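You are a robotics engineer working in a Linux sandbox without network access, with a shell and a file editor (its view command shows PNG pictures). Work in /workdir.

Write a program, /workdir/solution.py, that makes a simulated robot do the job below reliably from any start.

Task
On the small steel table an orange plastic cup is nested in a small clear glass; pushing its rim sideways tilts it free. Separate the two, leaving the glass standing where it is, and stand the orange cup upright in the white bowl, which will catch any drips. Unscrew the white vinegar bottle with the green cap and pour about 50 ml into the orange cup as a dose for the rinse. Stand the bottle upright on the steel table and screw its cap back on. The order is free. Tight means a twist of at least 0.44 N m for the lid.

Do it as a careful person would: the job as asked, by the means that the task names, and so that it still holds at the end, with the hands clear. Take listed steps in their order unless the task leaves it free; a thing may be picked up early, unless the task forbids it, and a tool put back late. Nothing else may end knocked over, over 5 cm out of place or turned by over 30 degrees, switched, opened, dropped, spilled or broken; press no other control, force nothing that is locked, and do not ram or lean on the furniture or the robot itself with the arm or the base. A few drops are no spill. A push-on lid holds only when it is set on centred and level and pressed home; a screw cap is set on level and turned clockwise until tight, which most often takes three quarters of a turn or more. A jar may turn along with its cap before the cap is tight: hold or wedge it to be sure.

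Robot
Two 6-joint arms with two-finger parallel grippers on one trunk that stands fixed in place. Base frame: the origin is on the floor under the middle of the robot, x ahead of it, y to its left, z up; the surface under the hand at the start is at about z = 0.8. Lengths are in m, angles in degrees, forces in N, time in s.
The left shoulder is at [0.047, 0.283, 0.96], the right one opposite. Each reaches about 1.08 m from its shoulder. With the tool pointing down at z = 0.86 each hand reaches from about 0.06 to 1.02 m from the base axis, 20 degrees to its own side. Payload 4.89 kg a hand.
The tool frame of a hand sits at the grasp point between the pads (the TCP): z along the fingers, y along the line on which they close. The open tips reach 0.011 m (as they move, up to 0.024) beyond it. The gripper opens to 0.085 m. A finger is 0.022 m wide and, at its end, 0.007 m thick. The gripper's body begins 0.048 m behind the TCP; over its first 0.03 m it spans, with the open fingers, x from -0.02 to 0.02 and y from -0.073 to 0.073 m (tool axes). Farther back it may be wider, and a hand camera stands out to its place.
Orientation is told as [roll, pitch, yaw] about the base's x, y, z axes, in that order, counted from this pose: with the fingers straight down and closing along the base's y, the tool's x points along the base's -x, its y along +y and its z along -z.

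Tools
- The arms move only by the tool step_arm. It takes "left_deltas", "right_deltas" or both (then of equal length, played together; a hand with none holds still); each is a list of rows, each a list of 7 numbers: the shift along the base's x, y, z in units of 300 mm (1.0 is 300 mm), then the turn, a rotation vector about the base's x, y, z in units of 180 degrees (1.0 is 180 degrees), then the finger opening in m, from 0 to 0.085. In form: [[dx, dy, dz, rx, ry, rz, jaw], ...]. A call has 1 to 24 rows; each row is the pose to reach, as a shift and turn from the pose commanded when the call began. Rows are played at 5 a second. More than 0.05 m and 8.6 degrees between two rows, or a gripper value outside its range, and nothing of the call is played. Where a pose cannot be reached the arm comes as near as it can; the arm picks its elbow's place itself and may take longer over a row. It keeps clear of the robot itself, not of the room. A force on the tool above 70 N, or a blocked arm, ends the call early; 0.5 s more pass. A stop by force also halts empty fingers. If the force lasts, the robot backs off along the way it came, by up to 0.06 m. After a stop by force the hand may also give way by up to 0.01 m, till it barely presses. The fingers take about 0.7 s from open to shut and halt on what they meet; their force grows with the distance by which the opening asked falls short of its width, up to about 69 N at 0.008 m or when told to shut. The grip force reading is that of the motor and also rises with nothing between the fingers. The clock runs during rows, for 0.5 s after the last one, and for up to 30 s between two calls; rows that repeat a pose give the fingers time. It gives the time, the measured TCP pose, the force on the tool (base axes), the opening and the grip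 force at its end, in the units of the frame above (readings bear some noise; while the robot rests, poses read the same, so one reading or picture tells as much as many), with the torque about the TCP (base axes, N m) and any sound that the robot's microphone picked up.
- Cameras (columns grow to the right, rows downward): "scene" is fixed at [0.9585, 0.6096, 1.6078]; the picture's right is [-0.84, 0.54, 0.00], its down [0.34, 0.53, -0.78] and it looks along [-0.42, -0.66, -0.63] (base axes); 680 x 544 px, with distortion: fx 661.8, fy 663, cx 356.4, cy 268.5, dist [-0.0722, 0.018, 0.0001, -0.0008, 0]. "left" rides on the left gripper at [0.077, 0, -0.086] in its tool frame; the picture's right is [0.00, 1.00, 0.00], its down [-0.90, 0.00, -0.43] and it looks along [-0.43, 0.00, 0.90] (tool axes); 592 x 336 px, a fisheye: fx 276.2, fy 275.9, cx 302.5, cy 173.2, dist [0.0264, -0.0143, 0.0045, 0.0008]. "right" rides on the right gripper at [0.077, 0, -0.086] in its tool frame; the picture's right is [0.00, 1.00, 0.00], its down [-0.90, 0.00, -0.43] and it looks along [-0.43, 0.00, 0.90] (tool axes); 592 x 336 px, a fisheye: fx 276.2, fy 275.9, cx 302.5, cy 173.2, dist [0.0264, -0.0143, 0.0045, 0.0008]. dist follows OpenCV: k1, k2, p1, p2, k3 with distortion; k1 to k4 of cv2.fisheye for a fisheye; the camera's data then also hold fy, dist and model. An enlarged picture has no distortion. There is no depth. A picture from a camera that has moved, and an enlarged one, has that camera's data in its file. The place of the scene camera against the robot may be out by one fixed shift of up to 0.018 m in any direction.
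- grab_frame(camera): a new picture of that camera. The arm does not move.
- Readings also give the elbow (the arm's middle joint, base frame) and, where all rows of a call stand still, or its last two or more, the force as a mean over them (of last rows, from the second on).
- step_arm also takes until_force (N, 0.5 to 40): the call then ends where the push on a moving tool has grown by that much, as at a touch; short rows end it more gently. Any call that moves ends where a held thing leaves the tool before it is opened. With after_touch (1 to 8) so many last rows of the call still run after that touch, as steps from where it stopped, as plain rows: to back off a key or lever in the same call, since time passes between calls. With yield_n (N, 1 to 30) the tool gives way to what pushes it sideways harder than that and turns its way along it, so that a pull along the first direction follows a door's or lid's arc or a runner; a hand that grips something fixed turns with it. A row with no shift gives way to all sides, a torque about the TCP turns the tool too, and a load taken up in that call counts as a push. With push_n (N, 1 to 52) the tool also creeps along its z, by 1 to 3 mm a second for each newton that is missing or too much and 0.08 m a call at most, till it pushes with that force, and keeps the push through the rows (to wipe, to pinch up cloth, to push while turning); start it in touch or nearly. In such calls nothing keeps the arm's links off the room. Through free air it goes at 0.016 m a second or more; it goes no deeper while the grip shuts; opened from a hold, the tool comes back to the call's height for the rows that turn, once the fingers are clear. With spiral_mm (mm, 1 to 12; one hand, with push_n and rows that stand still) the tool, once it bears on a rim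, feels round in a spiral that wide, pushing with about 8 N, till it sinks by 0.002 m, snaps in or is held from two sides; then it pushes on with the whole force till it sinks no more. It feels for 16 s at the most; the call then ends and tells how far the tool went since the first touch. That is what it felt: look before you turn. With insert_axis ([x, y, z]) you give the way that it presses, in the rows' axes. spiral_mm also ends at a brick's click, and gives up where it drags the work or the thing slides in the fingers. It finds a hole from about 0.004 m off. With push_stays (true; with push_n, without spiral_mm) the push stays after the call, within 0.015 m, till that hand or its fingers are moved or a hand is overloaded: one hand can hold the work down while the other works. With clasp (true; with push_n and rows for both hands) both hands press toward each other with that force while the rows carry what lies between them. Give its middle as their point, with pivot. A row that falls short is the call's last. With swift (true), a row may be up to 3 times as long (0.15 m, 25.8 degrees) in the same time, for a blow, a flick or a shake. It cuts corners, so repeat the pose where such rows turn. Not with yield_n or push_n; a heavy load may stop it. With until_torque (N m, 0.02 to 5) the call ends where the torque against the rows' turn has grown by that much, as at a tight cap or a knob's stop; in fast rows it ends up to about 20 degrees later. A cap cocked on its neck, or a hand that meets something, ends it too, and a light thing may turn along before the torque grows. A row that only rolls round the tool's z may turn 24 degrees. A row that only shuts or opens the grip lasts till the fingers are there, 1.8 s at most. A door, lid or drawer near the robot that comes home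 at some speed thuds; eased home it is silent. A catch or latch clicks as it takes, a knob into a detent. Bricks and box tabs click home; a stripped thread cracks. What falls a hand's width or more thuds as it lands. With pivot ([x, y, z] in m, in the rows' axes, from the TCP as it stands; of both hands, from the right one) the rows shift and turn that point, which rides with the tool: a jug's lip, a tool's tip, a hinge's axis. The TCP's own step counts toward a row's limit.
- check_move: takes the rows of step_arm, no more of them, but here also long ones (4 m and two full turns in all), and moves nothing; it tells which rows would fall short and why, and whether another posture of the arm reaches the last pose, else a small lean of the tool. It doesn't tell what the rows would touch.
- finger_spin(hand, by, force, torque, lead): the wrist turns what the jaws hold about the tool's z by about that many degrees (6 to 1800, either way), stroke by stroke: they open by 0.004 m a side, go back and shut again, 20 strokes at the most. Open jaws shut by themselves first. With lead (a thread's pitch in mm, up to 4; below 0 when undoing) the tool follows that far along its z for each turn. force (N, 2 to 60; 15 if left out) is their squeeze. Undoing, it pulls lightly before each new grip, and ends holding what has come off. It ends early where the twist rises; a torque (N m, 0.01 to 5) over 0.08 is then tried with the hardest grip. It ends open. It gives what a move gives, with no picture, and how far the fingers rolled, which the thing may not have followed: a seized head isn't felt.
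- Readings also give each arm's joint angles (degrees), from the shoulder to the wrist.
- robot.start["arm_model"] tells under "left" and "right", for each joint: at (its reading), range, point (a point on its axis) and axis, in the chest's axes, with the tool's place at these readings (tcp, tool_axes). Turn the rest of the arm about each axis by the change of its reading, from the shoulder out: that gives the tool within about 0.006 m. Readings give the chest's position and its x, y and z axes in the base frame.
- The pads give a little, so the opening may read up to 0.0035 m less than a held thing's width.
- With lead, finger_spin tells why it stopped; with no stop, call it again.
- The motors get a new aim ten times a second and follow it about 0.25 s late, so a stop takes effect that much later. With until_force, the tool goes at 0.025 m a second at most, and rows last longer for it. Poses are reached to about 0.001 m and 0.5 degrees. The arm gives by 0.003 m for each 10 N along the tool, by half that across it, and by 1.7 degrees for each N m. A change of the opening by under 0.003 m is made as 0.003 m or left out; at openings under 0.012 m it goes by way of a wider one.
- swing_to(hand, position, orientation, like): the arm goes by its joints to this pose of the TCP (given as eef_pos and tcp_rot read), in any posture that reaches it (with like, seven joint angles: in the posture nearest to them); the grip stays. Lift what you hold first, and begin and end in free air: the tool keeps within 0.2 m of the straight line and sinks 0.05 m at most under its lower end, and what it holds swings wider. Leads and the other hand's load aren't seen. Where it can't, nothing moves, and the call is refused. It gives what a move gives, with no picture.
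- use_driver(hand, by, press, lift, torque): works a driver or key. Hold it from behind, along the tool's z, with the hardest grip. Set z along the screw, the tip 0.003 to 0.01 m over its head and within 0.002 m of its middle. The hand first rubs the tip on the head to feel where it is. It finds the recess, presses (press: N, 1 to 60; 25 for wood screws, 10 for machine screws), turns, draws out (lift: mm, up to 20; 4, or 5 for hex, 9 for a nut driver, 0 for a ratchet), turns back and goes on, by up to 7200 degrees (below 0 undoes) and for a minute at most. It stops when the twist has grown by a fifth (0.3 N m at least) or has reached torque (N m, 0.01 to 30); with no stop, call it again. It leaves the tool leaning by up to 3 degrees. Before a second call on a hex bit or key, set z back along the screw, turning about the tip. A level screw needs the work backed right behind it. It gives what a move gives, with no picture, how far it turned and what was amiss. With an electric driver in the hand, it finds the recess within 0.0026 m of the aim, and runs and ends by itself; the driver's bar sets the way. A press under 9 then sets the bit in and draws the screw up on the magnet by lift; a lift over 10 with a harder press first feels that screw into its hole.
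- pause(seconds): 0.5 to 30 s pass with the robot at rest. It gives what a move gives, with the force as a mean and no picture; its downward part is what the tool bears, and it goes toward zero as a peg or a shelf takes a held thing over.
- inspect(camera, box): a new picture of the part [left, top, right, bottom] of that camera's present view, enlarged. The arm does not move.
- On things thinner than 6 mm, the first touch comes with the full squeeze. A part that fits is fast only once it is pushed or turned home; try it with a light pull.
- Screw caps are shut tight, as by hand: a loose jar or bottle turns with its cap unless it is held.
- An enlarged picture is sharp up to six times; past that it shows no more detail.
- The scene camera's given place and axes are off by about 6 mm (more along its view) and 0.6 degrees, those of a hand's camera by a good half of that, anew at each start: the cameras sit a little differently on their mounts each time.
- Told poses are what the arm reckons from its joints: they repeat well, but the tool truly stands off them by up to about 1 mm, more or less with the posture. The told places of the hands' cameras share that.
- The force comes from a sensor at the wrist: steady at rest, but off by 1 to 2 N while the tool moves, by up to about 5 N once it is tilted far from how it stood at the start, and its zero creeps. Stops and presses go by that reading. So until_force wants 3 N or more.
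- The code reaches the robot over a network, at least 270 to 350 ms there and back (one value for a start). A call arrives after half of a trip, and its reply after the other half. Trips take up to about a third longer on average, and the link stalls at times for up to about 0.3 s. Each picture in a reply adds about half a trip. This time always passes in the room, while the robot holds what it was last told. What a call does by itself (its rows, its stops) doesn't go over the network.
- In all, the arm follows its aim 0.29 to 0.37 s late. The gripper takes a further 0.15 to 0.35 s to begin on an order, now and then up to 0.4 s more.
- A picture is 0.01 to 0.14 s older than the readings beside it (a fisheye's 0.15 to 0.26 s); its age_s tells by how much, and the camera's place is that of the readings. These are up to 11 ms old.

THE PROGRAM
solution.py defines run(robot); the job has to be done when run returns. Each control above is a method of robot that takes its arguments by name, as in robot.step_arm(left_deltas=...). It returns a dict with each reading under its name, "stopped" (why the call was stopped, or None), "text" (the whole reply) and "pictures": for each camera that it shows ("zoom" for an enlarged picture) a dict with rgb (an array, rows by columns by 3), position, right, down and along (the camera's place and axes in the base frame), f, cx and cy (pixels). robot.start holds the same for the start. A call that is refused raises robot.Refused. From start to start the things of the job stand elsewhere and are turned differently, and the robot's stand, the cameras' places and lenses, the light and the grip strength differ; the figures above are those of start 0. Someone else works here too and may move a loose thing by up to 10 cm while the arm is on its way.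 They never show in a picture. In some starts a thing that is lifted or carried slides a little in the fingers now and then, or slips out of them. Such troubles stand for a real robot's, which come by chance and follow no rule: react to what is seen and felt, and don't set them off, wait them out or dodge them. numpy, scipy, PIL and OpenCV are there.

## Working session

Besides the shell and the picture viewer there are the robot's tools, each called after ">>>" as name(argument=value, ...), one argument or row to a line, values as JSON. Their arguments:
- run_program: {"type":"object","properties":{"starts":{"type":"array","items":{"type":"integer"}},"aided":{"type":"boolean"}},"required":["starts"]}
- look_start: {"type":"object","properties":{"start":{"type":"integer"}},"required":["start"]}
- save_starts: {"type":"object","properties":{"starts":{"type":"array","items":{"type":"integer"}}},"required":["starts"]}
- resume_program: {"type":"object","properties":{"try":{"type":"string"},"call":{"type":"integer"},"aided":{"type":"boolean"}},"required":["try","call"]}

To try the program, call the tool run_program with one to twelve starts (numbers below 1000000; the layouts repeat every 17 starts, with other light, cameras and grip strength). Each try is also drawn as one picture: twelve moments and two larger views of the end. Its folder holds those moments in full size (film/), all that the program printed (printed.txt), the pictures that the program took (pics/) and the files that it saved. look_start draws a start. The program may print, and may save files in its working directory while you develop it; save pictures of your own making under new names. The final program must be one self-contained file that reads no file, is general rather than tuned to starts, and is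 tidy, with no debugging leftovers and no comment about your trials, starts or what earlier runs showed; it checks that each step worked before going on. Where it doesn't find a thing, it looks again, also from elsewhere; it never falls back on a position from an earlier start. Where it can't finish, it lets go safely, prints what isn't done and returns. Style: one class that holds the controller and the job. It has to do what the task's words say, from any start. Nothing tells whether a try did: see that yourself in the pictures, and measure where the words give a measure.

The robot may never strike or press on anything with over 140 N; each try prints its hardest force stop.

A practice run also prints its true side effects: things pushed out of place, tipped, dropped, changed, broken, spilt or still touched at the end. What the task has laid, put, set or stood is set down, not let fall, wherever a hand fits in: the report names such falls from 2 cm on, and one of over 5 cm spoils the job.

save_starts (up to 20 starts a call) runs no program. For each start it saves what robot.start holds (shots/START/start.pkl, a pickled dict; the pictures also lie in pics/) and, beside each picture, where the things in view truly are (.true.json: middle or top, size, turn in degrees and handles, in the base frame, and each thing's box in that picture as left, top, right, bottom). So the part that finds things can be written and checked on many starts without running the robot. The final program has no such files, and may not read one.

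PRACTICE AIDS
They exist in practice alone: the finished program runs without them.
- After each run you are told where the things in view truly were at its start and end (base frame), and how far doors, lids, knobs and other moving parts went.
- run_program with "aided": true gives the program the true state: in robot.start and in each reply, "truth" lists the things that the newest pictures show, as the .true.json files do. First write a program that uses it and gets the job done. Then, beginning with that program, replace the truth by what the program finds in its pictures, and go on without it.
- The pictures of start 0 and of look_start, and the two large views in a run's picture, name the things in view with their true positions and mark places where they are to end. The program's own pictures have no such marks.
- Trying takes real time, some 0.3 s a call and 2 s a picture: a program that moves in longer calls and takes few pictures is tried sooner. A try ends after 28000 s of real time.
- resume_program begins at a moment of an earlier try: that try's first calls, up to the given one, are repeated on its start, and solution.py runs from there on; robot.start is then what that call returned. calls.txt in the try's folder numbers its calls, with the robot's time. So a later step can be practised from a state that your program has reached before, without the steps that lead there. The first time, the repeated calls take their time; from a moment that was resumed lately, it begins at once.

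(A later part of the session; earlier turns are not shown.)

```bash
cd /workdir && cat dev/p3_ctl.py
```

```text
# ---------------------------------------------------------------- the controller and the job

class VinegarDose:
    """Moves the arms along checked paths, keeps track of the things on the table and does the job."""

    DOSE = 50.0
    PARK = {'left': np.array([0.42, 0.42, 1.20]), 'right': np.array([0.34, -0.30, 1.26])}

    def __init__(self, robot):
        self.robot = robot
        self.now = robot.start
        self.aim = {hand: self.pose(hand) for hand in HANDS}
        self.jaw = dict.fromkeys(HANDS, OPEN)
        self.load = dict.fromkeys(HANDS, ())
        self.error = {camera: np.zeros(6) for camera in ('scene', *HANDS)}
        self.first = {camera: self.as_view(camera, picture) for camera, picture in robot.start['pictures'].items()}
        self.mount = {}
        for hand in HANDS:
            p, rot = self.pose(hand)
            position, axes = self.first[hand]['told']
            self.mount[hand] = (position - p) @ rot, rot.T @ axes
        self.table = None
        self.place = {}
        self.random = np.random.default_rng(0)
        self.holder, self.helper = HANDS     # the hand for the bottle, and the one for its cap
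        self.held = {}                       # for each thing in a hand: its reference point and axis, in the tool frame
        self.cap = 'on'                      # 'on' the bottle, 'held', or 'loose' on the table
        self.poured = 0.0
        self.to_do = [STAND_CUP, POUR, CLOSE_BOTTLE]

    # ------------------------------------------------------------ readings and motion

    def call(self, control, **arguments):
        reply = getattr(self.robot, control)(**arguments)
        if 'left_eef_pos' in reply:
            self.now = reply
        return reply

    def pose(self, hand):
        angles = Rotation.from_euler('xyz', self.now[hand + '_tcp_rot'], degrees=True)
        return np.array(self.now[hand + '_eef_pos'], float), angles.as_matrix() @ TOOL_DOWN

    def joints(self, hand):
        return np.delete(np.array(self.now[hand + '_joint angles'], float), 2)

    def wrist(self, hand):
        return 1 if self.joints(hand)[4] > 0 else -1

    def width(self, hand):
        return self.now[hand + '_width']

    def rows(self, hand, p, rot):
        shifts = (p - self.aim[hand][0]) / 0.3
        turns = Rotation.from_matrix(rot @ self.aim[hand][1].T).as_rotvec() / np.pi
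        return [[*map(float, shift), *map(float, spin), float(self.jaw[hand])] for shift, spin in zip(shifts, turns)]

    def play(self, hand, p, rot, **stops):
        """Play one pose a row. Tells why the arm stopped early, which is an error unless a stop was asked for."""
        for first in range(0, len(p), 20):
            part = p[first:first + 20], rot[first:first + 20]
            stopped = self.call('step_arm', **{hand + '_deltas': self.rows(hand, *part)}, **stops)['stopped']
            self.aim[hand] = self.pose(hand) if stopped or 'push_n' in stops else (part[0][-1], part[1][-1])
            if stopped and stops:
                return stopped
            if stopped:
                raise RuntimeError(f'the {hand} arm was stopped: {stopped}')
            if np.linalg.norm(self.pose(hand)[0] - self.aim[hand][0]) > 0.015:
                self.call('pause', seconds=0.5)
                if np.linalg.norm(self.pose(hand)[0] - self.aim[hand][0]) > 0.015:
                    self.aim[hand] = self.pose(hand)
                    raise RuntimeError(f'the {hand} arm fell short of its path')
        return None

    def follow(self, hand, path, speed=0.2, spin=36.0, rest=1, **stops):
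        """Follow a path, speeding up and slowing down smoothly; speed is in m/s and spin in degrees/s."""
        p, rot = path
        turns = Rotation.from_matrix(rot[1:] @ np.swapaxes(rot[:-1], 1, 2)).as_rotvec()
        lengths = 5 * np.maximum(np.linalg.norm(np.diff(p, axis=0), axis=1) / speed,
                                 np.degrees(np.linalg.norm(turns, axis=1)) / spin) + 1e-6
        count = int(np.ceil(lengths.sum() + (1.3 if lengths.sum() > 1 else 0)))
        pace = np.minimum(1, np.minimum(np.arange(count) + 1, count - np.arange(count)) / 2.2)
        where = np.interp(np.cumsum(pace) / pace.sum() * lengths.sum(), np.append(0, np.cumsum(lengths)), range(len(p)))
        where = np.append(where, [where[-1]] * rest)
        index = np.minimum(where.astype(int), len(p) - 2)
        part = (where - index)[:, None]
        return self.play(hand, p[index] + part * (p[index + 1] - p[index]),
                         Rotation.from_rotvec(part * turns[index]).as_matrix() @ rot[index], **stops)

    def line(self, hand, p, rot=None, **how):
        return self.follow(hand, between(self.aim[hand], (p, self.aim[hand][1] if rot is None else rot)), **how)

    def feel(self, hand, p, force=6.0, speed=0.02):
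        """Go straight to p unless the hand meets something on the way; tells whether it did."""
        return self.line(hand, p, speed=speed, rest=0, until_force=force) is not None

    def set_jaw(self, hand, opening):
        self.jaw[hand] = opening
        self.play(hand, *(np.array([part] * 2) for part in self.aim[hand]))

    def holds(self, hand, low, high):
        return low < self.width(hand) < high and self.width(hand) > self.jaw[hand] + 0.0015

    # ------------------------------------------------------------ planning

    def obstacles(self, ignore=()):
        shapes = dict(bottle=(0.035, TABLE_Z + 0.14), neck=(0.022, TABLE_Z + 0.213), cup=(0.034, NESTED_RIM_Z),
                      glass=(0.038, TABLE_Z + 0.052), bowl=(0.066, BOWL_RIM[0]), mug=(0.042, MUG_RIM[0]),
                      handle=(0.072, TABLE_Z + 0.066), cap=(0.022, TABLE_Z + 0.036))
        part_of = dict(neck='bottle', handle='mug')
        things = [post(self.place[part_of.get(name, name)], *shape) for name, shape in shapes.items()
                  if part_of.get(name, name) in self.place and not {name, part_of.get(name)} & set(ignore)]
        return furniture(self.table) + things + ([] if 'table' in ignore else [table_top(self.table)])

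    def balls(self, hand, q=None):
        opening = self.width(hand) if len(self.load[hand]) else self.jaw[hand]
        return robot_balls(hand, self.joints(hand) if q is None else q, opening, self.load[hand])

    def gaps(self, hand, q, ignore=(), jaw=None, load=None, other=None):
        """Clearance of joint sets from all that is not to be ignored; by default as the hands are now."""
        if other is None and 'other arm' not in ignore:
            other = self.balls(OTHER[hand])
        if jaw is None:
            jaw = self.width(hand) if len(self.load[hand]) else self.jaw[hand]
        return clearance(hand, q, jaw, self.obstacles(ignore), self.load[hand] if load is None else load, other)

    def path_gap(self, hand, path, wrist, **scene):
        """Least clearance along paths (the last but one axis of their positions); -1 if a joint would jump."""
        q = arm_joints(hand, *path, wrist)
        smooth = (np.abs(np.diff(q, axis=-2)) < 45).all((-1, -2))
        return np.where(smooth, self.gaps(hand, np.where(smooth[..., None, None], q, np.nan), **scene).min(-1), -1)

    def route(self, hand, start, goal, wrist, level=False, margin=0.025, **scene):
        """A clear path between two poses, or None. With level, the tool only turns about the vertical."""
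        ends = self.gaps(hand, arm_joints(hand, *joined(*((p[None], rot[None]) for p, rot in (start, goal))), wrist), **scene)
        if ends[1] < 0:
            return None
        need = min(margin, *(ends - 0.003))

        def leg(a, b):
            if level:
                return between(a, b)
            qa, qb = arm_joints(hand, *a, wrist), arm_joints(hand, *b, wrist)
            if not np.isfinite(qa + qb).all():
                return between(a, b)
            count = int(max(np.abs(qb - qa)[:3].max() / 1.5, np.abs(qb - qa).max() / 4)) + 2
            return arm_chain(hand, np.linspace(qa, qb, count))[:2]

        def raised(end, z):
            return at_height(end[0], max(end[0][2], z)), end[1]

        low, high = sorted((start[0][2], goal[0][2]))
        heights = [low, high, high + 0.03, high + 0.07, high + 0.12, high + 0.18]
        detours = [None] + [self.random.normal(0, size, 3) for size in np.linspace(0.05, 0.16, 14)]
        options = sorted(itertools.product(heights, range(len(detours))), key=lambda o: 2 * o[0] + 0.025 * o[1])
        for z, k in options:
            a, b = raised(start, z), raised(goal, z)
            across = leg(a, b)
            if k:
                middle = len(across[0]) // 2
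                shift = detours[k] * (1, 1, 0 if level else 1)
                via = across[0][middle] + at_height(shift, abs(shift[2])), across[1][middle]
                across = joined(leg(a, via), leg(via, b))
            path = joined(between(start, a), across, between(b, goal))
            if self.path_gap(hand, path, wrist, **scene) >= need:
                return path
        return None

    def travel(self, hand, goal, wrist=None, level=False, ignore=(), **how):
        """Go to a pose by a clear path, by way of the parking place if need be."""
        if wrist is not None and wrist != self.wrist(hand):
            self.flip_wrist(hand, wrist)
        path = self.route(hand, self.aim[hand], goal, self.wrist(hand), level, ignore=ignore)
        if path is None and not level:
            rest = self.resting_pose(hand, self.wrist(hand))
            legs = [self.route(hand, *ends, self.wrist(hand), ignore=ignore) for ends in ((self.aim[hand], rest), (rest, goal))]
            path = None if any(leg is None for leg in legs) else joined(*legs)
        if path is None:
            raise RuntimeError(f'there is no clear way for the {hand} arm')
        self.follow(hand, path, **how)

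    def resting_pose(self, hand, wrist):
        if wrist > 0:
            return self.PARK[hand], TOOL_DOWN
        side = 1 if hand == 'left' else -1
        return self.PARK[hand] + (0.14, -0.08 * side, 0.0), pointing(-45 * side, 20)

    def parked_balls(self, hand):
        return self.balls(hand, arm_joints(hand, *self.resting_pose(hand, 1), 1))

    def park(self, hand, wrist=1):
        goal = self.resting_pose(hand, wrist)
        if wrist != self.wrist(hand):
            self.flip_wrist(hand, wrist)
        elif np.linalg.norm(self.aim[hand][0] - goal[0]) > 0.03:
            self.travel(hand, goal)

    def flip_wrist(self, hand, wrist):
        """Bend the wrist to its other side, high up beside the table."""
        self.park(OTHER[hand])
        self.travel(hand, self.resting_pose(hand, -wrist))
        p, rot = self.resting_pose(hand, wrist)
        self.call('swing_to', hand=hand, position=p.tolist(),
                  orientation=Rotation.from_matrix(rot @ TOOL_DOWN).as_euler('xyz', degrees=True).tolist(),
                  like=np.insert(arm_joints(hand, p, rot, wrist), 2, 0.0).tolist())
        self.call('pause', seconds=0.5)
        self.aim[hand] = self.pose(hand)
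        if self.wrist(hand) != wrist:
            raise RuntimeError(f'the {hand} wrist did not take the posture asked for')

    def effort(self, hand, q):
        """A rough cost, in degrees, of going to joint sets from where the arm is."""
        return np.nan_to_num(np.abs(q - self.joints(hand)) @ (1, 1, 1, 0.5, 0.5, 0.3), nan=1e6)

    # ------------------------------------------------------------ cameras

    def as_view(self, camera, picture):
        axes = np.stack([picture['right'], picture['down'], picture['along']], 1)
        return corrected(dict(picture, camera=camera, told=(np.array(picture['position'], float), axes)), self.error[camera])

    def camera_at(self, camera, pose=None):
        """The model of a camera, a hand's with the hand at a pose."""
        if camera == 'scene':
            return corrected(self.first[camera], self.error[camera])
        (p, rot), (offset, axes) = pose or self.pose(camera), self.mount[camera]
        return corrected(dict(self.first[camera], told=(p + rot @ offset, rot @ axes)), self.error[camera])

    def picture(self, camera, middle=None, radius=None):
        """A new picture; with middle and radius, the enlarged part that shows that ball, if it is in view."""
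        if middle is not None:
            model = self.camera_at(camera)
            rows, columns = model['rgb'].shape[:2]
            u, v = project(model, middle)
            half = radius * model['f'] / np.linalg.norm(middle - model['position'])
            frame = np.clip([u - half, v - half, u + half, v + half], 0, [columns, rows] * 2).astype(int)
            if (frame[2:] - frame[:2] > max(half, 16)).all():
                return self.as_view(camera, self.call('inspect', camera=camera, box=frame.tolist())['pictures']['zoom'])
        if camera in HANDS:
            return self.as_view(camera, self.call('inspect', camera=camera, box=ABOVE_FINGERS)['pictures']['zoom'])
        return self.as_view(camera, self.call('grab_frame', camera=camera)['pictures'][camera])

    def look_at(self, hand, target, spot=(0.0, 0.0, 0.10), dips=(90, 75, 60, 45), avoid=None):
        """Bring the hand to where the target lies at the spot of its tool frame, in view of its camera."""
        rot, lean = overhead(dips)
        p = target - rot @ np.array(spot)
        q = arm_joints(hand, p, rot, 1)
        cost = self.effort(hand, q) + 4 * lean + np.where(self.gaps(hand, q) > 0.025, 0, 1e6)
        if avoid is not None:
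            cost += 300 * np.maximum(rot[..., 0] @ avoid, 0)
        if cost.min() >= 1e6:
            raise RuntimeError(f'the {hand} hand has no place to look from')
        self.travel(hand, (p[cost.argmin()], rot[cost.argmin()]), wrist=1, rest=2)

    def fit_camera(self, camera, sightings, known=None):
        """Find how a camera sits, from sightings (picture, point as placed by that picture alone).

        All sightings are of the cap on the standing bottle, unless known lists their true points.
        Returns the worst miss across the lines of sight.
        """
        spread = np.repeat([0.012, 0.01] if camera == 'scene' else [0.003, 0.006], 3)
        local = [(point - view['position']) @ view['axes'] for view, point in sightings]

        def misses(x):
            points = known or [at_height(sightings[0][1][:2] + x[6:], CAP_Z)] * len(sightings)
            for (view, _), seen, point in zip(sightings, local, points):
                model = corrected(view, x[:6])
                miss = (point - model['position']) @ model['axes'] - seen
                depth = miss @ unit(seen)
                yield miss - depth * unit(seen), depth, np.linalg.norm(seen)

        def misfit(x):
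            return np.concatenate([x[:6] / spread, x[6:]] + [np.append(across / (0.002 * distance), depth / (0.04 * distance))
                                                             for across, depth, distance in misses(x)])

        x = least_squares(misfit, np.zeros(8), x_scale=0.003).x
        self.error[camera] = x[:6]
        return max(np.linalg.norm(across) for across, _, _ in misses(x))

    def calibrate(self, hand):
        """Learn how a hand's camera sits on its mount, by looking at the bottle's cap from all round."""
        for _ in range(3):
            self.locate(hand, 'bottle')
            rot, lean = overhead((90, 75, 60))
            stations = [((0, 0, 0.05), -80), ((0.05, 0.04, 0.13), -40), ((0, 0, 0.05), 0), ((0, 0, 0.05), 80)]
            rots = np.stack([rot @ turn(UP, roll) for _, roll in stations], 1)
            spots = np.array([spot for spot, _ in stations])
            p = self.place['bottle'] - (rots @ spots[..., None])[..., 0]
            q = arm_joints(hand, p, rots, 1)
            usable = (self.gaps(hand, q).min(1) > 0.012) & (np.ptp(q[..., 5], axis=1) < 200)
            best = np.argmin(self.effort(hand, q[:, 0]) + 8 * lean + np.where(usable, 0, 1e7))
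            if not usable[best]:
                return
            sightings = []
            for pose in zip(p[best], rots[best]):
                self.travel(hand, pose, spin=40, rest=2)
                seen = self.sight(self.picture(hand, self.place['bottle'], 0.036), 'bottle', 0.02)
                if seen is None:
                    break
                sightings.append((seen['view'], seen['free']))
            if len(sightings) == len(stations) and self.fit_camera(hand, sightings) < 0.001:
                self.place['bottle'] = self.sight(corrected(seen['view'], self.error[hand]), 'bottle', 0.03)['place']
                return
            self.error[hand] = np.zeros(6)
        raise RuntimeError(f"the {hand} camera's pictures of the cap do not agree")

    # ------------------------------------------------------------ finding things

    def on_table(self, p):
        return (np.abs(p[..., :2] - self.table[:2]) < TABLE_HALF + 0.005).all(-1)

    def sight(self, view, name, within=None):
        """Where a picture shows a thing, anywhere on the table or within so much of its known place; or None."""
        def accept(p):
            return self.on_table(p) and (within is None or apart(p, self.place[name]) < within)

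        if name == 'bottle' and self.cap == 'on':
            return find_coloured(view, 'green', CAP_ON_BOTTLE, CAP_Z, accept)
        if name == 'bottle':
            return find_coloured(view, 'green', COLLAR, TABLE_Z + COLLAR_HEIGHT, accept)
        z, radius, least = dict(bowl=(*BOWL_RIM, 0.45 if within is None else 0.28), mug=(*MUG_RIM, 0.6),
                                cup=(STOOD_RIM_Z if 'glass' in self.place else NESTED_RIM_Z, CUP_RADIUS, 1.25))[name]
        if within is None:
            grid = level_grid(self.table, TABLE_HALF + 0.05, 0.002, z)
        else:
            grid = level_grid(self.place[name], [within + radius + 0.014] * 2, radius / 70, z)
        scores = rim_scores(view, grid, radius, name == 'cup') + (mouth_scores(view, grid, radius) if name == 'cup' else 0)
        scores *= self.on_table(grid)
        if name == 'mug':
            for other, room in (('cup', 0.06), ('glass', 0.06), ('bowl', 0.09), ('bottle', 0.09)):
                if other in self.place:
                    scores *= np.linalg.norm((grid - self.place[other])[..., :2], axis=-1) > room
        place, score = peak(scores, grid)
        rival = (scores * (np.linalg.norm(grid - place, axis=-1) > 0.025)).max()
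        if score < max(least, rival + 0.15) or not accept(place):
            return None
        return dict(place=place, free=place, score=score - (name == 'cup'), view=view)

    def note(self, views, names):
        """Take each thing's place from the picture that shows it best; tells which were seen."""
        seen = []
        for name in names:
            found = [f for f in (self.sight(view, name) for view in views) if f is not None]
            if found:
                self.place[name] = max(found, key=lambda f: f['score'] - 0.5 * (f['view']['camera'] == 'scene')
                                       - 0.5 * np.linalg.norm(f['place'] - f['view']['position']))['place']
                seen.append(name)
        return seen

    def survey(self, hand, names):
        """Look down on the table part by part with a hand's camera, until all these things are found."""
        missing = list(names)
        for x in (0.0, 0.2, -0.2, 0.1, -0.1):
            self.look_at(hand, self.table + (x, 0, 0), spot=(0.0, 0.0, 0.33))
            seen = self.note([self.picture(hand)], missing)
            missing = [name for name in missing if name not in seen]
            if not missing:
                return

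    def spot(self, hand, name, within):
        """Look for a thing from where the hand is; tells whether it is within so much of its known place."""
        expected = self.place[name]
        size = dict(bottle=0.02, cup=0.04, bowl=0.068)[name]
        seen = self.sight(self.picture(hand, expected, size + 0.02), name, 0.02)
        if seen is not None:
            self.place[name] = seen['place']
        elif not self.note([self.picture(hand)], [name]):
            self.glance([name])
            return False
        return apart(self.place[name], expected) < within

    def locate(self, hand, name):
        """Find a thing from close by, following it if it has been moved."""
        for attempt in range(6):
            expected = self.place[name]
            side = heading(120 * attempt) if attempt else None
            self.look_at(hand, expected, spot=(0.02, 0.0, 0.17 if name == 'bowl' else 0.11), avoid=side)
            if self.spot(hand, name, 0.02):
                return
            if attempt and apart(self.place[name], expected) < 0.001:
                self.survey(hand, [name])
        raise RuntimeError(f'the {name} is not to be found')

    def glance(self, names):
        """Check with the scene camera that the things are where they were; tells whether one has been moved."""
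        view = self.picture('scene')
        moved = False
        for name in names:
            seen = self.sight(view, name)
            if seen is not None and seen['score'] > 0.6 and apart(seen['place'], self.place.get(name, UP)) > 0.02:
                self.place[name] = seen['place']
                moved = True
        return moved

    def get_bearings(self):
        """Find the table and the things on it, and calibrate the right hand's camera and the scene camera."""
        names = ('bottle', 'cup', 'bowl', 'mug')
        views = list(self.first.values())
        self.table = find_table(views)
        self.note(views, names)
        self.park('left')
        missing = [name for name in names[:3] if name not in self.place]
        if missing:
            self.survey('right', [name for name in missing if name not in self.note([self.picture('scene')], missing)])
        if any(name not in self.place for name in missing):
            raise RuntimeError('not all of bottle, cup and bowl are to be found')
        self.calibrate('right')
        self.locate('right', 'bowl')
        self.park('right')
        scene = self.picture('scene')
        pairs = [(self.sight(scene, name, 0.045), self.place[name]) for name in ('bottle', 'bowl')]
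        pairs = [((scene, seen['free']), place) for seen, place in pairs if seen is not None]
        if pairs and self.fit_camera('scene', *zip(*pairs)) > 0.006:
            self.error['scene'] = np.zeros(6)
        scene = corrected(scene, self.error['scene'])
        self.table = find_table([scene] + [self.first[hand] for hand in HANDS])
        self.note([scene], ['cup', 'mug'])
        if 'mug' not in self.place:
            self.survey('left', ['mug'])
```

```bash
cd /workdir && cat dev/p4_job.py
```

```text
    # ------------------------------------------------------------ things in the hands

    def carry(self, hand, name, origin, axis):
        """Note that a hand holds a thing, whose reference point and axis are given in the tool frame."""
        self.held[name] = origin, axis
        self.load[hand] = stack_balls(origin, axis, dict(cup=CUP_BALLS, bottle=BOTTLE_BALLS, cap=CAP_BALLS)[name])

    def take(self, hand, name, place):
        p, rot = self.pose(hand)
        self.carry(hand, name, (place - p) @ rot, rot.T @ UP)

    def release(self, hand, name, opening=OPEN):
        self.held.pop(name, None)
        self.load[hand] = ()
        self.set_jaw(hand, opening)

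    def placing(self, name, place, rot):
        """The tool pose, close to the axes rot, that has a held thing upright at a place."""
        origin, axis = self.held[name]
        rot = righted(rot, axis)
        return place - rot @ origin, rot

    def seen_in_hand(self, hand, colour, rings, origin, axis, radius):
        """Where a held round thing sits now, in the tool frame, given where it sat; None if it is not seen."""
        p, rot = self.pose(hand)
        middle = origin + np.mean([height for height, _ in rings]) * axis
        view = self.picture(hand, p + rot @ middle, radius)
        spot = project(view, p + rot @ middle)
        outlines = [o for o in blobs(view, colour, 150) if np.linalg.norm(o - spot, axis=1).min() < view['rgb'].shape[1] / 2]
        fits = [fit_outline(view, outline, rings, p + rot @ origin, rot @ axis, rot[:, 1]) for outline in outlines]
        fits = [((centre - p) @ rot, up @ rot, borne) for centre, up, borne in fits if borne > 0.4]
        fits = [fit for fit in fits if np.linalg.norm(fit[0] - origin) < 0.025]
        return max(fits, key=lambda fit: fit[2])[:2] if fits else None

    def check_hold(self, hand, name):
        """Make sure that the hand still holds the thing, and see whether it has slid in the fingers."""
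        low, high = dict(cup=(0.05, 0.067), bottle=(0.058, 0.07), cap=(0.03, 0.04))[name]
        if not self.holds(hand, low, high):
            raise RuntimeError(f'the {name} has slipped out of the fingers')
        origin, axis = self.held[name]
        if name == 'bottle':
            seen = self.seen_in_hand(hand, 'green', COLLAR, origin + COLLAR_HEIGHT * axis, axis, 0.036)
            seen = seen and (seen[0] - COLLAR_HEIGHT * seen[1], seen[1])
        elif name == 'cup':
            seen = self.seen_in_hand(hand, 'orange', CUP, origin, axis, 0.06)
            if seen is not None and np.linalg.norm(seen[0] - origin) < 0.004 and seen[1] @ axis > 0.99:
                return True
        else:
            seen = self.seen_in_hand(hand, 'green', CAP, origin, axis, 0.036)
        if seen is not None:
            self.carry(hand, name, *seen)
        return seen is not None

    # ------------------------------------------------------------ the cup

    def plan_cup(self):
        """The hand that moves the cup, and its axes at the glass and at the bowl."""
        options = []
        for hand, (dip, roll) in itertools.product(HANDS, [(90, 0), *itertools.product((80, 70, 60), (0, 180))]):
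            rots = np.array([pointing(azimuth, dip, roll) for azimuth in range(0, 360, 15)])
            ends = []
            for name in ('cup', 'bowl'):
                p = at_height(self.place[name], STOOD_RIM_Z) + np.outer([0, 0.045, 0.09], UP)
                q = arm_joints(hand, p, rots[:, None], 1)
                gap = self.gaps(hand, q, ('cup', name), OPEN, (), self.parked_balls(OTHER[hand])).min(1)
                ends.append((q[:, 0], np.where(gap > 0.008, 6000 * np.maximum(0.035 - gap, 0), 1e6)))
            (first, first_risk), (last, last_risk) = ends
            cost = (np.nan_to_num(np.abs(first[:, None] - last).sum(-1), nan=1e6) / 2 + 6 * (90 - dip)
                    + (first_risk + self.effort(hand, first) / 4)[:, None] + last_risk)
            a, b = np.unravel_index(cost.argmin(), cost.shape)
            options.append((cost[a, b], hand, rots[a], rots[b]))
        cost, *plan = min(options, key=lambda option: option[0])
        if cost >= 1e6:
            raise RuntimeError('neither hand reaches both the cup and the bowl')
        return plan

    def reach_cup(self):
        """Bring open fingers round the cup's rim, following the cup if it is moved meanwhile."""
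        for _ in range(4):
            hand, rot, at_bowl = self.plan_cup()
            self.park(OTHER[hand])
            self.travel(hand, (self.place['cup'] + 0.075 * UP, rot), wrist=1, rest=2)
            expected = self.place['cup']
            if self.spot(hand, 'cup', 0.02):
                self.line(hand, self.place['cup'] + 0.035 * UP, speed=0.08, rest=2)
                if (self.spot(hand, 'cup', 0.008) and not self.feel(hand, self.place['cup'] - 0.003 * UP, force=5)
                        and self.spot(hand, 'cup', 0.006)):
                    return hand, at_bowl
                self.line(hand, at_height(self.aim[hand][0], NESTED_RIM_Z + 0.075), speed=0.08)
            elif self.place['cup'] is expected:
                self.locate(hand, 'cup')
        raise RuntimeError('the fingers did not get round the cup')

    def free_cup(self, hand):
        """Grip the cup, push its rim sideways so that it tilts free, and lift it out of the glass."""
        self.set_jaw(hand, 0.057)
        if not self.holds(hand, 0.05, 0.067):
            raise RuntimeError('the cup is not between the fingers')
        self.take(hand, 'cup', self.place['cup'])
        self.place.setdefault('glass', self.place['cup'])
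        p, rot = self.aim[hand]
        tilt = turn(np.cross(UP, rot[:, 1]), 4.0)
        heel = self.place['cup'] - CUP_HEIGHT * UP + CUP[1][1] * rot[:, 1]
        self.line(hand, heel + tilt @ (p - heel), tilt @ rot, speed=0.01, spin=6)
        self.line(hand, p + 0.025 * UP, rot, speed=0.03, spin=6, rest=0)
        self.line(hand, p + 0.085 * UP, speed=0.06, rest=2)
        del self.place['cup']
        self.check_hold(hand, 'cup')

    def stand_cup(self):
        hand, rot = self.reach_cup()
        self.free_cup(hand)
        self.glance(['bowl', 'bottle'])
        for attempt in range(6):
            over = at_height(self.place['bowl'], STOOD_RIM_Z + 0.08)
            self.travel(hand, self.placing('cup', over, rot), level=True, speed=0.12, rest=2)
            if self.spot(hand, 'bowl', 0.015):
                break
            if apart(self.place['bowl'], over) < 0.001:
                aside = over + 0.05 * (1 + attempt) * UP - 0.05 * at_height(rot[:, 0], 0)
                self.travel(hand, self.placing('cup', aside, rot), level=True, speed=0.12, rest=2)
                self.spot(hand, 'bowl', 0.015)
        else:
            raise RuntimeError('the bowl is not under the cup')
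        self.check_hold(hand, 'cup')
        rim = at_height(self.place['bowl'], STOOD_RIM_Z)
        self.line(hand, *self.placing('cup', rim + 0.06 * UP, rot), speed=0.06, rest=0)
        self.feel(hand, self.placing('cup', rim - 0.004 * UP, rot)[0], force=4)
        self.check_hold(hand, 'cup')
        p, rot = self.pose(hand)
        if (p + rot @ self.held['cup'][0])[2] > STOOD_RIM_Z + 0.006:
            raise RuntimeError('the cup does not reach the floor of the bowl')
        self.release(hand, 'cup')
        self.place['cup'] = rim
        self.line(hand, p + 0.075 * UP, speed=0.08, rest=2)
        if not self.spot(hand, 'cup', 0.02) or apart(self.place['cup'], self.place['bowl']) > 0.015:
            raise RuntimeError('the cup does not stand in the bowl')
        self.to_do.remove(STAND_CUP)

    # ------------------------------------------------------------ taking and opening the bottle

    def tippings(self, hand, wrist, rot, foot):
        """Clear ways to tip the bottle over the cup, best first: (cost, azimuth, tool axes before, joints before).

        rot are any tool axes with the bottle vertical, and foot is the middle of its foot in the tool frame.
        """
        axis = rot.T @ UP
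        scene = dict(jaw=0.064, load=stack_balls(foot, axis, BOTTLE_BALLS), other=self.parked_balls(OTHER[hand]))
        facing = np.degrees(np.arctan2(rot[1, 2], rot[0, 2]))
        sides = np.array([-110, -90, -70, -50, 50, 70, 90, 110])
        found = []
        for towards in range(0, 360, 15):
            uprights = np.array([turn(UP, towards + side - facing) @ rot for side in sides])
            p, rots = pour_poses(self.place['cup'], towards, uprights, foot + MOUTH_HEIGHT * axis, TILTS)
            room = self.path_gap(hand, (p, rots), wrist, ignore=('bottle', 'cup', 'bowl', 'table'), **scene)
            for k in np.flatnonzero(room > 0.012):
                if self.path_gap(hand, (p[k], rots[k]), wrist, ignore=('bottle',), **scene) > 0.005:
                    q = arm_joints(hand, p[k], rots[k], wrist)
                    cost = (4000 * max(0.045 - room[k], 0) + 1.5 * abs(abs(sides[k]) - 90)
                            + np.ptp(q[:, :5], axis=0).sum() / 4 + 2 * max(35 - np.abs(q[:, 4]).min(), 0))
                    found.append((cost, towards, uprights[k], q[0]))
        return sorted(found, key=lambda way: way[0])

    def cap_axes(self, hand, holding):
        """Tool axes, pointing down, for work on the cap while the other arm has the joint set holding.

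        Also gives the least clearance as the hand turns about the cap.
        """
        rots, _ = overhead((90,), range(0, 360, 20))
        p = at_height(self.place['bottle'], CAP_Z + 0.012) + np.outer([0, 0.03, 0.06], UP)
        q = arm_joints(hand, p, rots[:, None], 1)
        roll = np.nan_to_num(np.abs(q[:, 0, 5]))
        gap = self.gaps(hand, q[roll < 160], ('bottle',), 0.056, (), robot_balls(OTHER[hand], holding, 0.064))
        return rots[roll.argmin()], gap.min()

    def plan_bottle(self):
        """The hand that takes the bottle from the side, its wrist's posture and its axes."""
        grip = at_height(self.place['bottle'], TABLE_Z + GRIP_HEIGHT)
        options = []
        for hand, wrist, dip in itertools.product(HANDS, (-1, 1), (5, 12)):
            rots = np.array([pointing(azimuth, dip) for azimuth in range(-180, 180, 10)])
            inwards = np.array([0.11, 0.07, 0.035, 0, 0, 0])[:, None] * rots[:, None, :, 2]
            p = grip - inwards + np.outer([0, 0, 0, 0, 0.05, 0.10], UP)
            scene = dict(ignore=('bottle',), jaw=OPEN, load=(), other=self.parked_balls(OTHER[hand]))
            room = self.path_gap(hand, (p, rots[:, None]), wrist, **scene)
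            usable = np.flatnonzero(room > 0.01)
            ways = self.tippings(hand, wrist, rots[0], -GRIP_HEIGHT * UP @ rots[0]) if len(usable) else []
            for k in usable if ways else ():
                q = arm_joints(hand, p[k], rots[k], wrist)
                cost, towards, upright, _ = min(ways, key=lambda way: way[0] + np.abs(way[3] - q[-1]).sum() / 3)
                cost += (np.abs(arm_joints(hand, *self.first_tip(towards, upright, rots[k]), wrist) - q[-1]).sum() / 3
                         + 5000 * max(0.04 - room[k], 0) + 2 * max(35 - np.abs(q[:, 4]).min(), 0)
                         + 5 * dip + 100 * (hand == 'right'))
                options.append((cost, hand, wrist, rots[k], q[3], towards, upright))
        for _, hand, wrist, rot, q, towards, upright in sorted(options, key=lambda option: option[0]):
            if self.cap_axes(OTHER[hand], q)[1] < 0.012:
                continue
            load = stack_balls(-GRIP_HEIGHT * UP @ rot, UP @ rot, BOTTLE_BALLS)
            if self.route(hand, (grip + 0.03 * UP, rot), self.first_tip(towards, upright, rot), wrist, level=True,
                          ignore=('bottle',), jaw=0.064, load=load, other=self.parked_balls(OTHER[hand])) is not None:
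                return hand, wrist, rot
        return None

    def first_tip(self, towards, upright, rot):
        p, rots = pour_poses(self.place['cup'], towards, upright, (MOUTH_HEIGHT - GRIP_HEIGHT) * UP @ rot, TILTS[:1])
        return p[0], rots[0]

    def take_bottle(self):
        """Grip the standing bottle from the side, with the other hand looking on from above."""
        for _ in range(4):
            self.glance(['bottle', 'bowl', 'cup'])
            plan = self.plan_bottle()
            if plan is None:
                raise RuntimeError('the bottle stands where the two hands cannot work on it')
            hand, wrist, rot = plan
            self.holder, self.helper = hand, OTHER[hand]
            self.park(self.helper)
            grip = at_height(self.place['bottle'], TABLE_Z + GRIP_HEIGHT)
            self.travel(hand, (grip - 0.11 * rot[:, 2], rot), wrist=wrist)
            above, _ = self.cap_axes(self.helper, arm_joints(hand, grip, rot, wrist))
            self.travel(self.helper, (at_height(grip, CAP_Z + 0.07), above), wrist=1, rest=2)
            if not self.spot(self.helper, 'bottle', 0.012):
                continue
            grip = at_height(self.place['bottle'], TABLE_Z + GRIP_HEIGHT)
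            self.line(hand, grip - 0.055 * rot[:, 2], speed=0.08)
            if self.spot(self.helper, 'bottle', 0.003) and not self.feel(hand, grip, force=6) and self.spot(self.helper, 'bottle', 0.004):
                self.grip_bottle()
                return
            self.line(hand, grip - 0.11 * rot[:, 2], speed=0.08)
        raise RuntimeError('the fingers did not get round the bottle')

    def grip_bottle(self):
        self.set_jaw(self.holder, 0.072)
        self.set_jaw(self.holder, 0.054)
        if not self.holds(self.holder, 0.058, 0.07):
            raise RuntimeError('the bottle is not between the fingers')
        self.take(self.holder, 'bottle', at_height(self.place['bottle'], TABLE_Z))

    def spin(self, by, force, torque):
        """Turn the cap with the helping hand, following its thread; gives the reply."""
        hand = self.helper
        reply = self.call('finger_spin', hand=hand, by=by, force=force, torque=torque, lead=3 * np.sign(by))
        self.aim[hand] = self.pose(hand)
        return reply

    def onto_cap(self, z):
        """Bring the helping hand's open fingers round the cap on the bottle."""
        hand = self.helper
        self.set_jaw(hand, 0.056)
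        if self.feel(hand, at_height(self.place['bottle'], z + 0.012), force=6):
            self.line(hand, self.aim[hand][0] + 0.05 * UP, speed=0.08)
            raise RuntimeError('the fingers met the cap on their way down')

    def unscrew(self):
        hand = self.helper
        rot, _ = self.cap_axes(hand, self.joints(self.holder))
        self.travel(hand, (at_height(self.place['bottle'], CAP_Z + 0.06), rot), wrist=1, rest=2)
        if not self.spot(self.helper, 'bottle', 0.015):
            raise RuntimeError('the cap is not seen on the bottle')
        self.take(self.holder, 'bottle', at_height(self.place['bottle'], TABLE_Z))
        self.line(hand, at_height(self.place['bottle'], CAP_Z + 0.045), speed=0.06, rest=0)
        self.onto_cap(CAP_Z)
        for force, torque in ((30, 1.5), (45, 2.0), (60, 3.0)):
            if 'come off' in self.spin(-720, force, torque)['text']:
                break
        else:
            self.set_jaw(hand, 0.056)
            raise RuntimeError('the cap does not come off')
        self.jaw[hand] = self.width(hand) - 0.004
        self.cap = 'held'
        self.take(hand, 'cap', at_height(self.place['bottle'], self.pose(hand)[0][2] - 0.012))
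        self.place['bottle'] = at_height(self.place['bottle'], TABLE_Z + COLLAR_HEIGHT)
        if self.feel(hand, self.aim[hand][0] + 0.035 * UP, force=8):
            raise RuntimeError('the cap still hangs on the bottle')
        self.check_hold(hand, 'cap')
        self.check_hold(self.holder, 'bottle')

    # ------------------------------------------------------------ pouring

    def watching_pose(self, towards, postures):
        """A pose of the helping hand that shows its camera the inside of the cup, clear of the pouring arm."""
        hand = self.helper
        offset, axes = self.mount[hand]
        sight = axes @ np.array([0.0, -np.sin(0.30), np.cos(0.30)])
        in_tool = np.stack([np.cross(axes[:, 0], sight), axes[:, 0], sight], -1)
        choices = np.array(list(itertools.product(range(-120, 121, 20), range(0, 360, 30), (0.19, 0.23, 0.28))))
        looks = np.array([pointing(towards + side + 180, 60, roll) for side, roll, _ in choices])
        rot = looks @ in_tool.T
        p = self.place['cup'] - 0.012 * UP - choices[:, 2:] * looks[..., 2] - rot @ offset
        q = arm_joints(hand, p, rot, 1)
        middles, radii = self.balls(self.holder, postures)
        gap = self.gaps(hand, q, ('bottle',), other=(middles.reshape(-1, 3), np.tile(radii, len(postures))))
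        over_cup = np.linalg.norm((p - self.place['cup'])[:, :2], axis=1) < 0.07
        cost = (self.effort(hand, q) / 4 + 5000 * np.maximum(0.04 - gap, 0) + 800 * choices[:, 2] + 100 * over_cup
                + np.abs(choices[:, 0]) / 3 + np.where(gap > 0.015, 0, 1e6))
        return (p[cost.argmin()], rot[cost.argmin()]) if cost.min() < 1e6 else None

    def tip_path(self, tilts):
        foot, axis = self.held['bottle']
        towards, upright = self.tipping
        return pour_poses(self.place['cup'], towards, righted(upright, axis), foot + MOUTH_HEIGHT * axis, np.asarray(tilts, float))

    def tip(self, tilt, spin=18.0):
        p, rot = self.tip_path(np.linspace(self.tilt, tilt, int(abs(tilt - self.tilt) / 4) + 2)[1:])
        start = tuple(part[None] for part in self.aim[self.holder])
        self.tilt = tilt
        self.follow(self.holder, joined(start, (p, rot)), speed=0.08, spin=spin, rest=0)

    def bring_bottle(self):
        """Lift the bottle, hold it upright beside the bowl, and put the other hand where it looks into the cup."""
        hand = self.holder
        self.park(self.helper)
        for _ in range(4):
            self.glance(['cup', 'bowl'])
            foot, axis = self.held['bottle']
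            ways = self.tippings(hand, self.wrist(hand), righted(self.aim[hand][1], axis), foot)
            ways.sort(key=lambda way: way[0] + np.abs(way[3] - self.joints(hand)).sum() / 3)
            if self.tilt is None:
                self.line(hand, self.aim[hand][0] + 0.03 * UP, speed=0.04)
                self.tilt = 0.0
                self.check_hold(hand, 'bottle')
            for _, towards, upright, _ in ways[:25]:
                self.tipping = towards, upright
                p, rot = self.tip_path(TILTS)
                watch = self.watching_pose(towards, arm_joints(hand, p, rot, self.wrist(hand)))
                path = watch and self.route(hand, self.aim[hand], (p[0], rot[0]), self.wrist(hand), True, ignore=('bottle',))
                if path is not None:
                    break
            else:
                raise RuntimeError('there is no room to pour')
            self.follow(hand, path, speed=0.1, spin=25)
            self.check_hold(hand, 'bottle')
            self.travel(self.helper, watch, ignore=('bottle',), rest=2)
            view = self.picture(self.helper, self.place['cup'] - 0.012 * UP, 0.058)
            seen = self.sight(view, 'cup', 0.015)
            if seen is not None:
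                self.place['cup'] = seen['place']
                return view
            self.note([self.picture(self.helper)], ['cup', 'bowl'])
            self.park(self.helper)
        raise RuntimeError('the cup is not where it is looked for')

    def gauge(self):
        """Millilitres in the cup, and the time at which they were seen."""
        view = self.picture(self.helper, self.place['cup'] - 0.012 * UP, 0.058)
        seen = self.sight(view, 'cup', 0.008)
        if seen is None:
            raise RuntimeError('the cup has been moved')
        self.poured = liquid_in_cup(view, self.dry_cup, seen['place'])
        return self.poured, self.now['time']

    def pour(self):
        self.dry_cup = self.bring_bottle()
        self.tip(DRY_TILT)
        self.check_hold(self.holder, 'bottle')
        before, then = self.gauge()
        flow, tilt = 0.0, self.tilt
        for _ in range(120):
            if before < 1.5:
                tilt += np.interp(tilt, [55, 75], [3.0, 1.6])
            else:
                wanted = np.clip((self.DOSE - before) / 4, 2.5, 6.0)
                tilt += np.clip(0.25 * (wanted - flow), -0.8, 0.8) * np.interp(tilt, [55, 80], [2.0, 1.0])
            if tilt > TILTS[-1]:
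                raise RuntimeError('the bottle has run dry')
            self.tip(tilt)
            amount, time = self.gauge()
            flow = (amount - before) / (time - then)
            if amount + 1.3 * max(flow, 0) > self.DOSE - 1:
                self.tip(tilt - 8, spin=30)
                self.call('pause', seconds=1.5)
                amount, time = self.gauge()
                if amount > self.DOSE - 4:
                    break
                flow = 2.5
            before, then = amount, time
        else:
            raise RuntimeError('the vinegar does not run')
        self.to_do.remove(POUR)

    def return_bottle(self):
        """Right the bottle, stand it where it stood, let it settle, and grip it again."""
        hand = self.holder
        if self.tilt > 0:
            self.tip(0.0)
        self.park(self.helper)
        self.check_hold(hand, 'bottle')
        stand = at_height(self.place['bottle'], TABLE_Z)
        self.travel(hand, self.placing('bottle', stand + 0.03 * UP, self.grip_axes), level=True, ignore=('bottle',), speed=0.1, spin=25)
        self.check_hold(hand, 'bottle')
        self.line(hand, *self.placing('bottle', stand + 0.015 * UP, self.grip_axes), speed=0.04, rest=0)
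        if not self.feel(hand, self.aim[hand][0] - 0.035 * UP, force=7, speed=0.012):
            raise RuntimeError('the bottle does not meet the table')
        self.tilt = None
        self.set_jaw(hand, 0.068)
        self.release(hand, 'bottle', 0.08)
        self.line(hand, at_height(self.aim[hand][0], TABLE_Z + GRIP_HEIGHT), self.grip_axes, speed=0.03, spin=10)
        self.grip_bottle()

    # ------------------------------------------------------------ closing the bottle

    def line_up_cap(self):
        """Hold the cap level and centred over the bottle's mouth."""
        hand = self.helper
        rot, _ = self.cap_axes(hand, self.joints(self.holder))
        self.travel(hand, self.placing('cap', at_height(self.place['bottle'], SEATED_CAP_Z + 0.055), rot), ignore=('bottle',), rest=2)
        for _ in range(5):
            before = self.aim[hand][0]
            if not self.check_hold(hand, 'cap') or not self.spot(self.helper, 'bottle', 0.02):
                raise RuntimeError('the cap and the neck are not both seen')
            goal = self.placing('cap', at_height(self.place['bottle'], SEATED_CAP_Z + 0.035), self.aim[hand][1])
            self.line(hand, goal[0] + (self.aim[hand][0] - self.pose(hand)[0]), goal[1], speed=0.04, spin=10, rest=2)
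            if np.linalg.norm(self.aim[hand][0] - before) < 0.0008:
                return

    def cap_height(self):
        p, rot = self.pose(self.helper)
        return (p + rot @ self.held['cap'][0])[2]

    def seat_cap(self):
        hand = self.helper
        for _ in range(4):
            self.line_up_cap()
            over = self.aim[hand][0]
            self.line(hand, over - 0.014 * UP, speed=0.04, rest=0)
            self.feel(hand, over - 0.039 * UP, force=5, speed=0.008)
            self.check_hold(hand, 'cap')
            if self.cap_height() > SEATED_CAP_Z + 0.004:
                self.play(hand, *(np.array([part] * 3) for part in self.aim[hand]), push_n=8, spiral_mm=4)
                self.check_hold(hand, 'cap')
            if self.cap_height() < SEATED_CAP_Z + 0.003:
                self.release(hand, 'cap', 0.056)
                self.cap = 'on'
                return
            self.line(hand, over, speed=0.04)
        raise RuntimeError('the cap does not sit down on the neck')

    def tighten(self):
        hand = self.helper
        self.line(hand, at_height(self.place['bottle'], SEATED_CAP_Z + 0.011), righted(self.aim[hand][1], -UP), speed=0.02, spin=10)
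        for _ in range(4):
            if 'torque asked' in self.spin(720, 30, 0.7)['text']:
                break
        else:
            raise RuntimeError('the cap does not get tight')
        self.jaw[hand] = 0.056
        self.line(hand, at_height(self.place['bottle'], CAP_Z + 0.06), speed=0.05, rest=2)
        self.place['bottle'] = at_height(self.place['bottle'], CAP_Z)
        if not self.spot(self.helper, 'bottle', 0.003):
            raise RuntimeError('the cap does not sit level on the bottle')
        self.to_do.remove(CLOSE_BOTTLE)

    def leave_bottle(self):
        hand = self.holder
        self.set_jaw(hand, 0.068)
        self.release(hand, 'bottle')
        self.line(hand, self.aim[hand][0] - 0.11 * self.aim[hand][1][:, 2], speed=0.08)

    # ------------------------------------------------------------ the job

    def work(self):
        self.get_bearings()
        self.stand_cup()
        self.take_bottle()
        self.grip_axes = self.aim[self.holder][1]
        self.tilt = None
        self.unscrew()
        self.pour()
        self.return_bottle()
        self.seat_cap()
        self.tighten()
        self.leave_bottle()
        self.park(self.helper)
        self.park(self.holder, self.wrist(self.holder))


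def run(robot):
    VinegarDose(robot).work()
```

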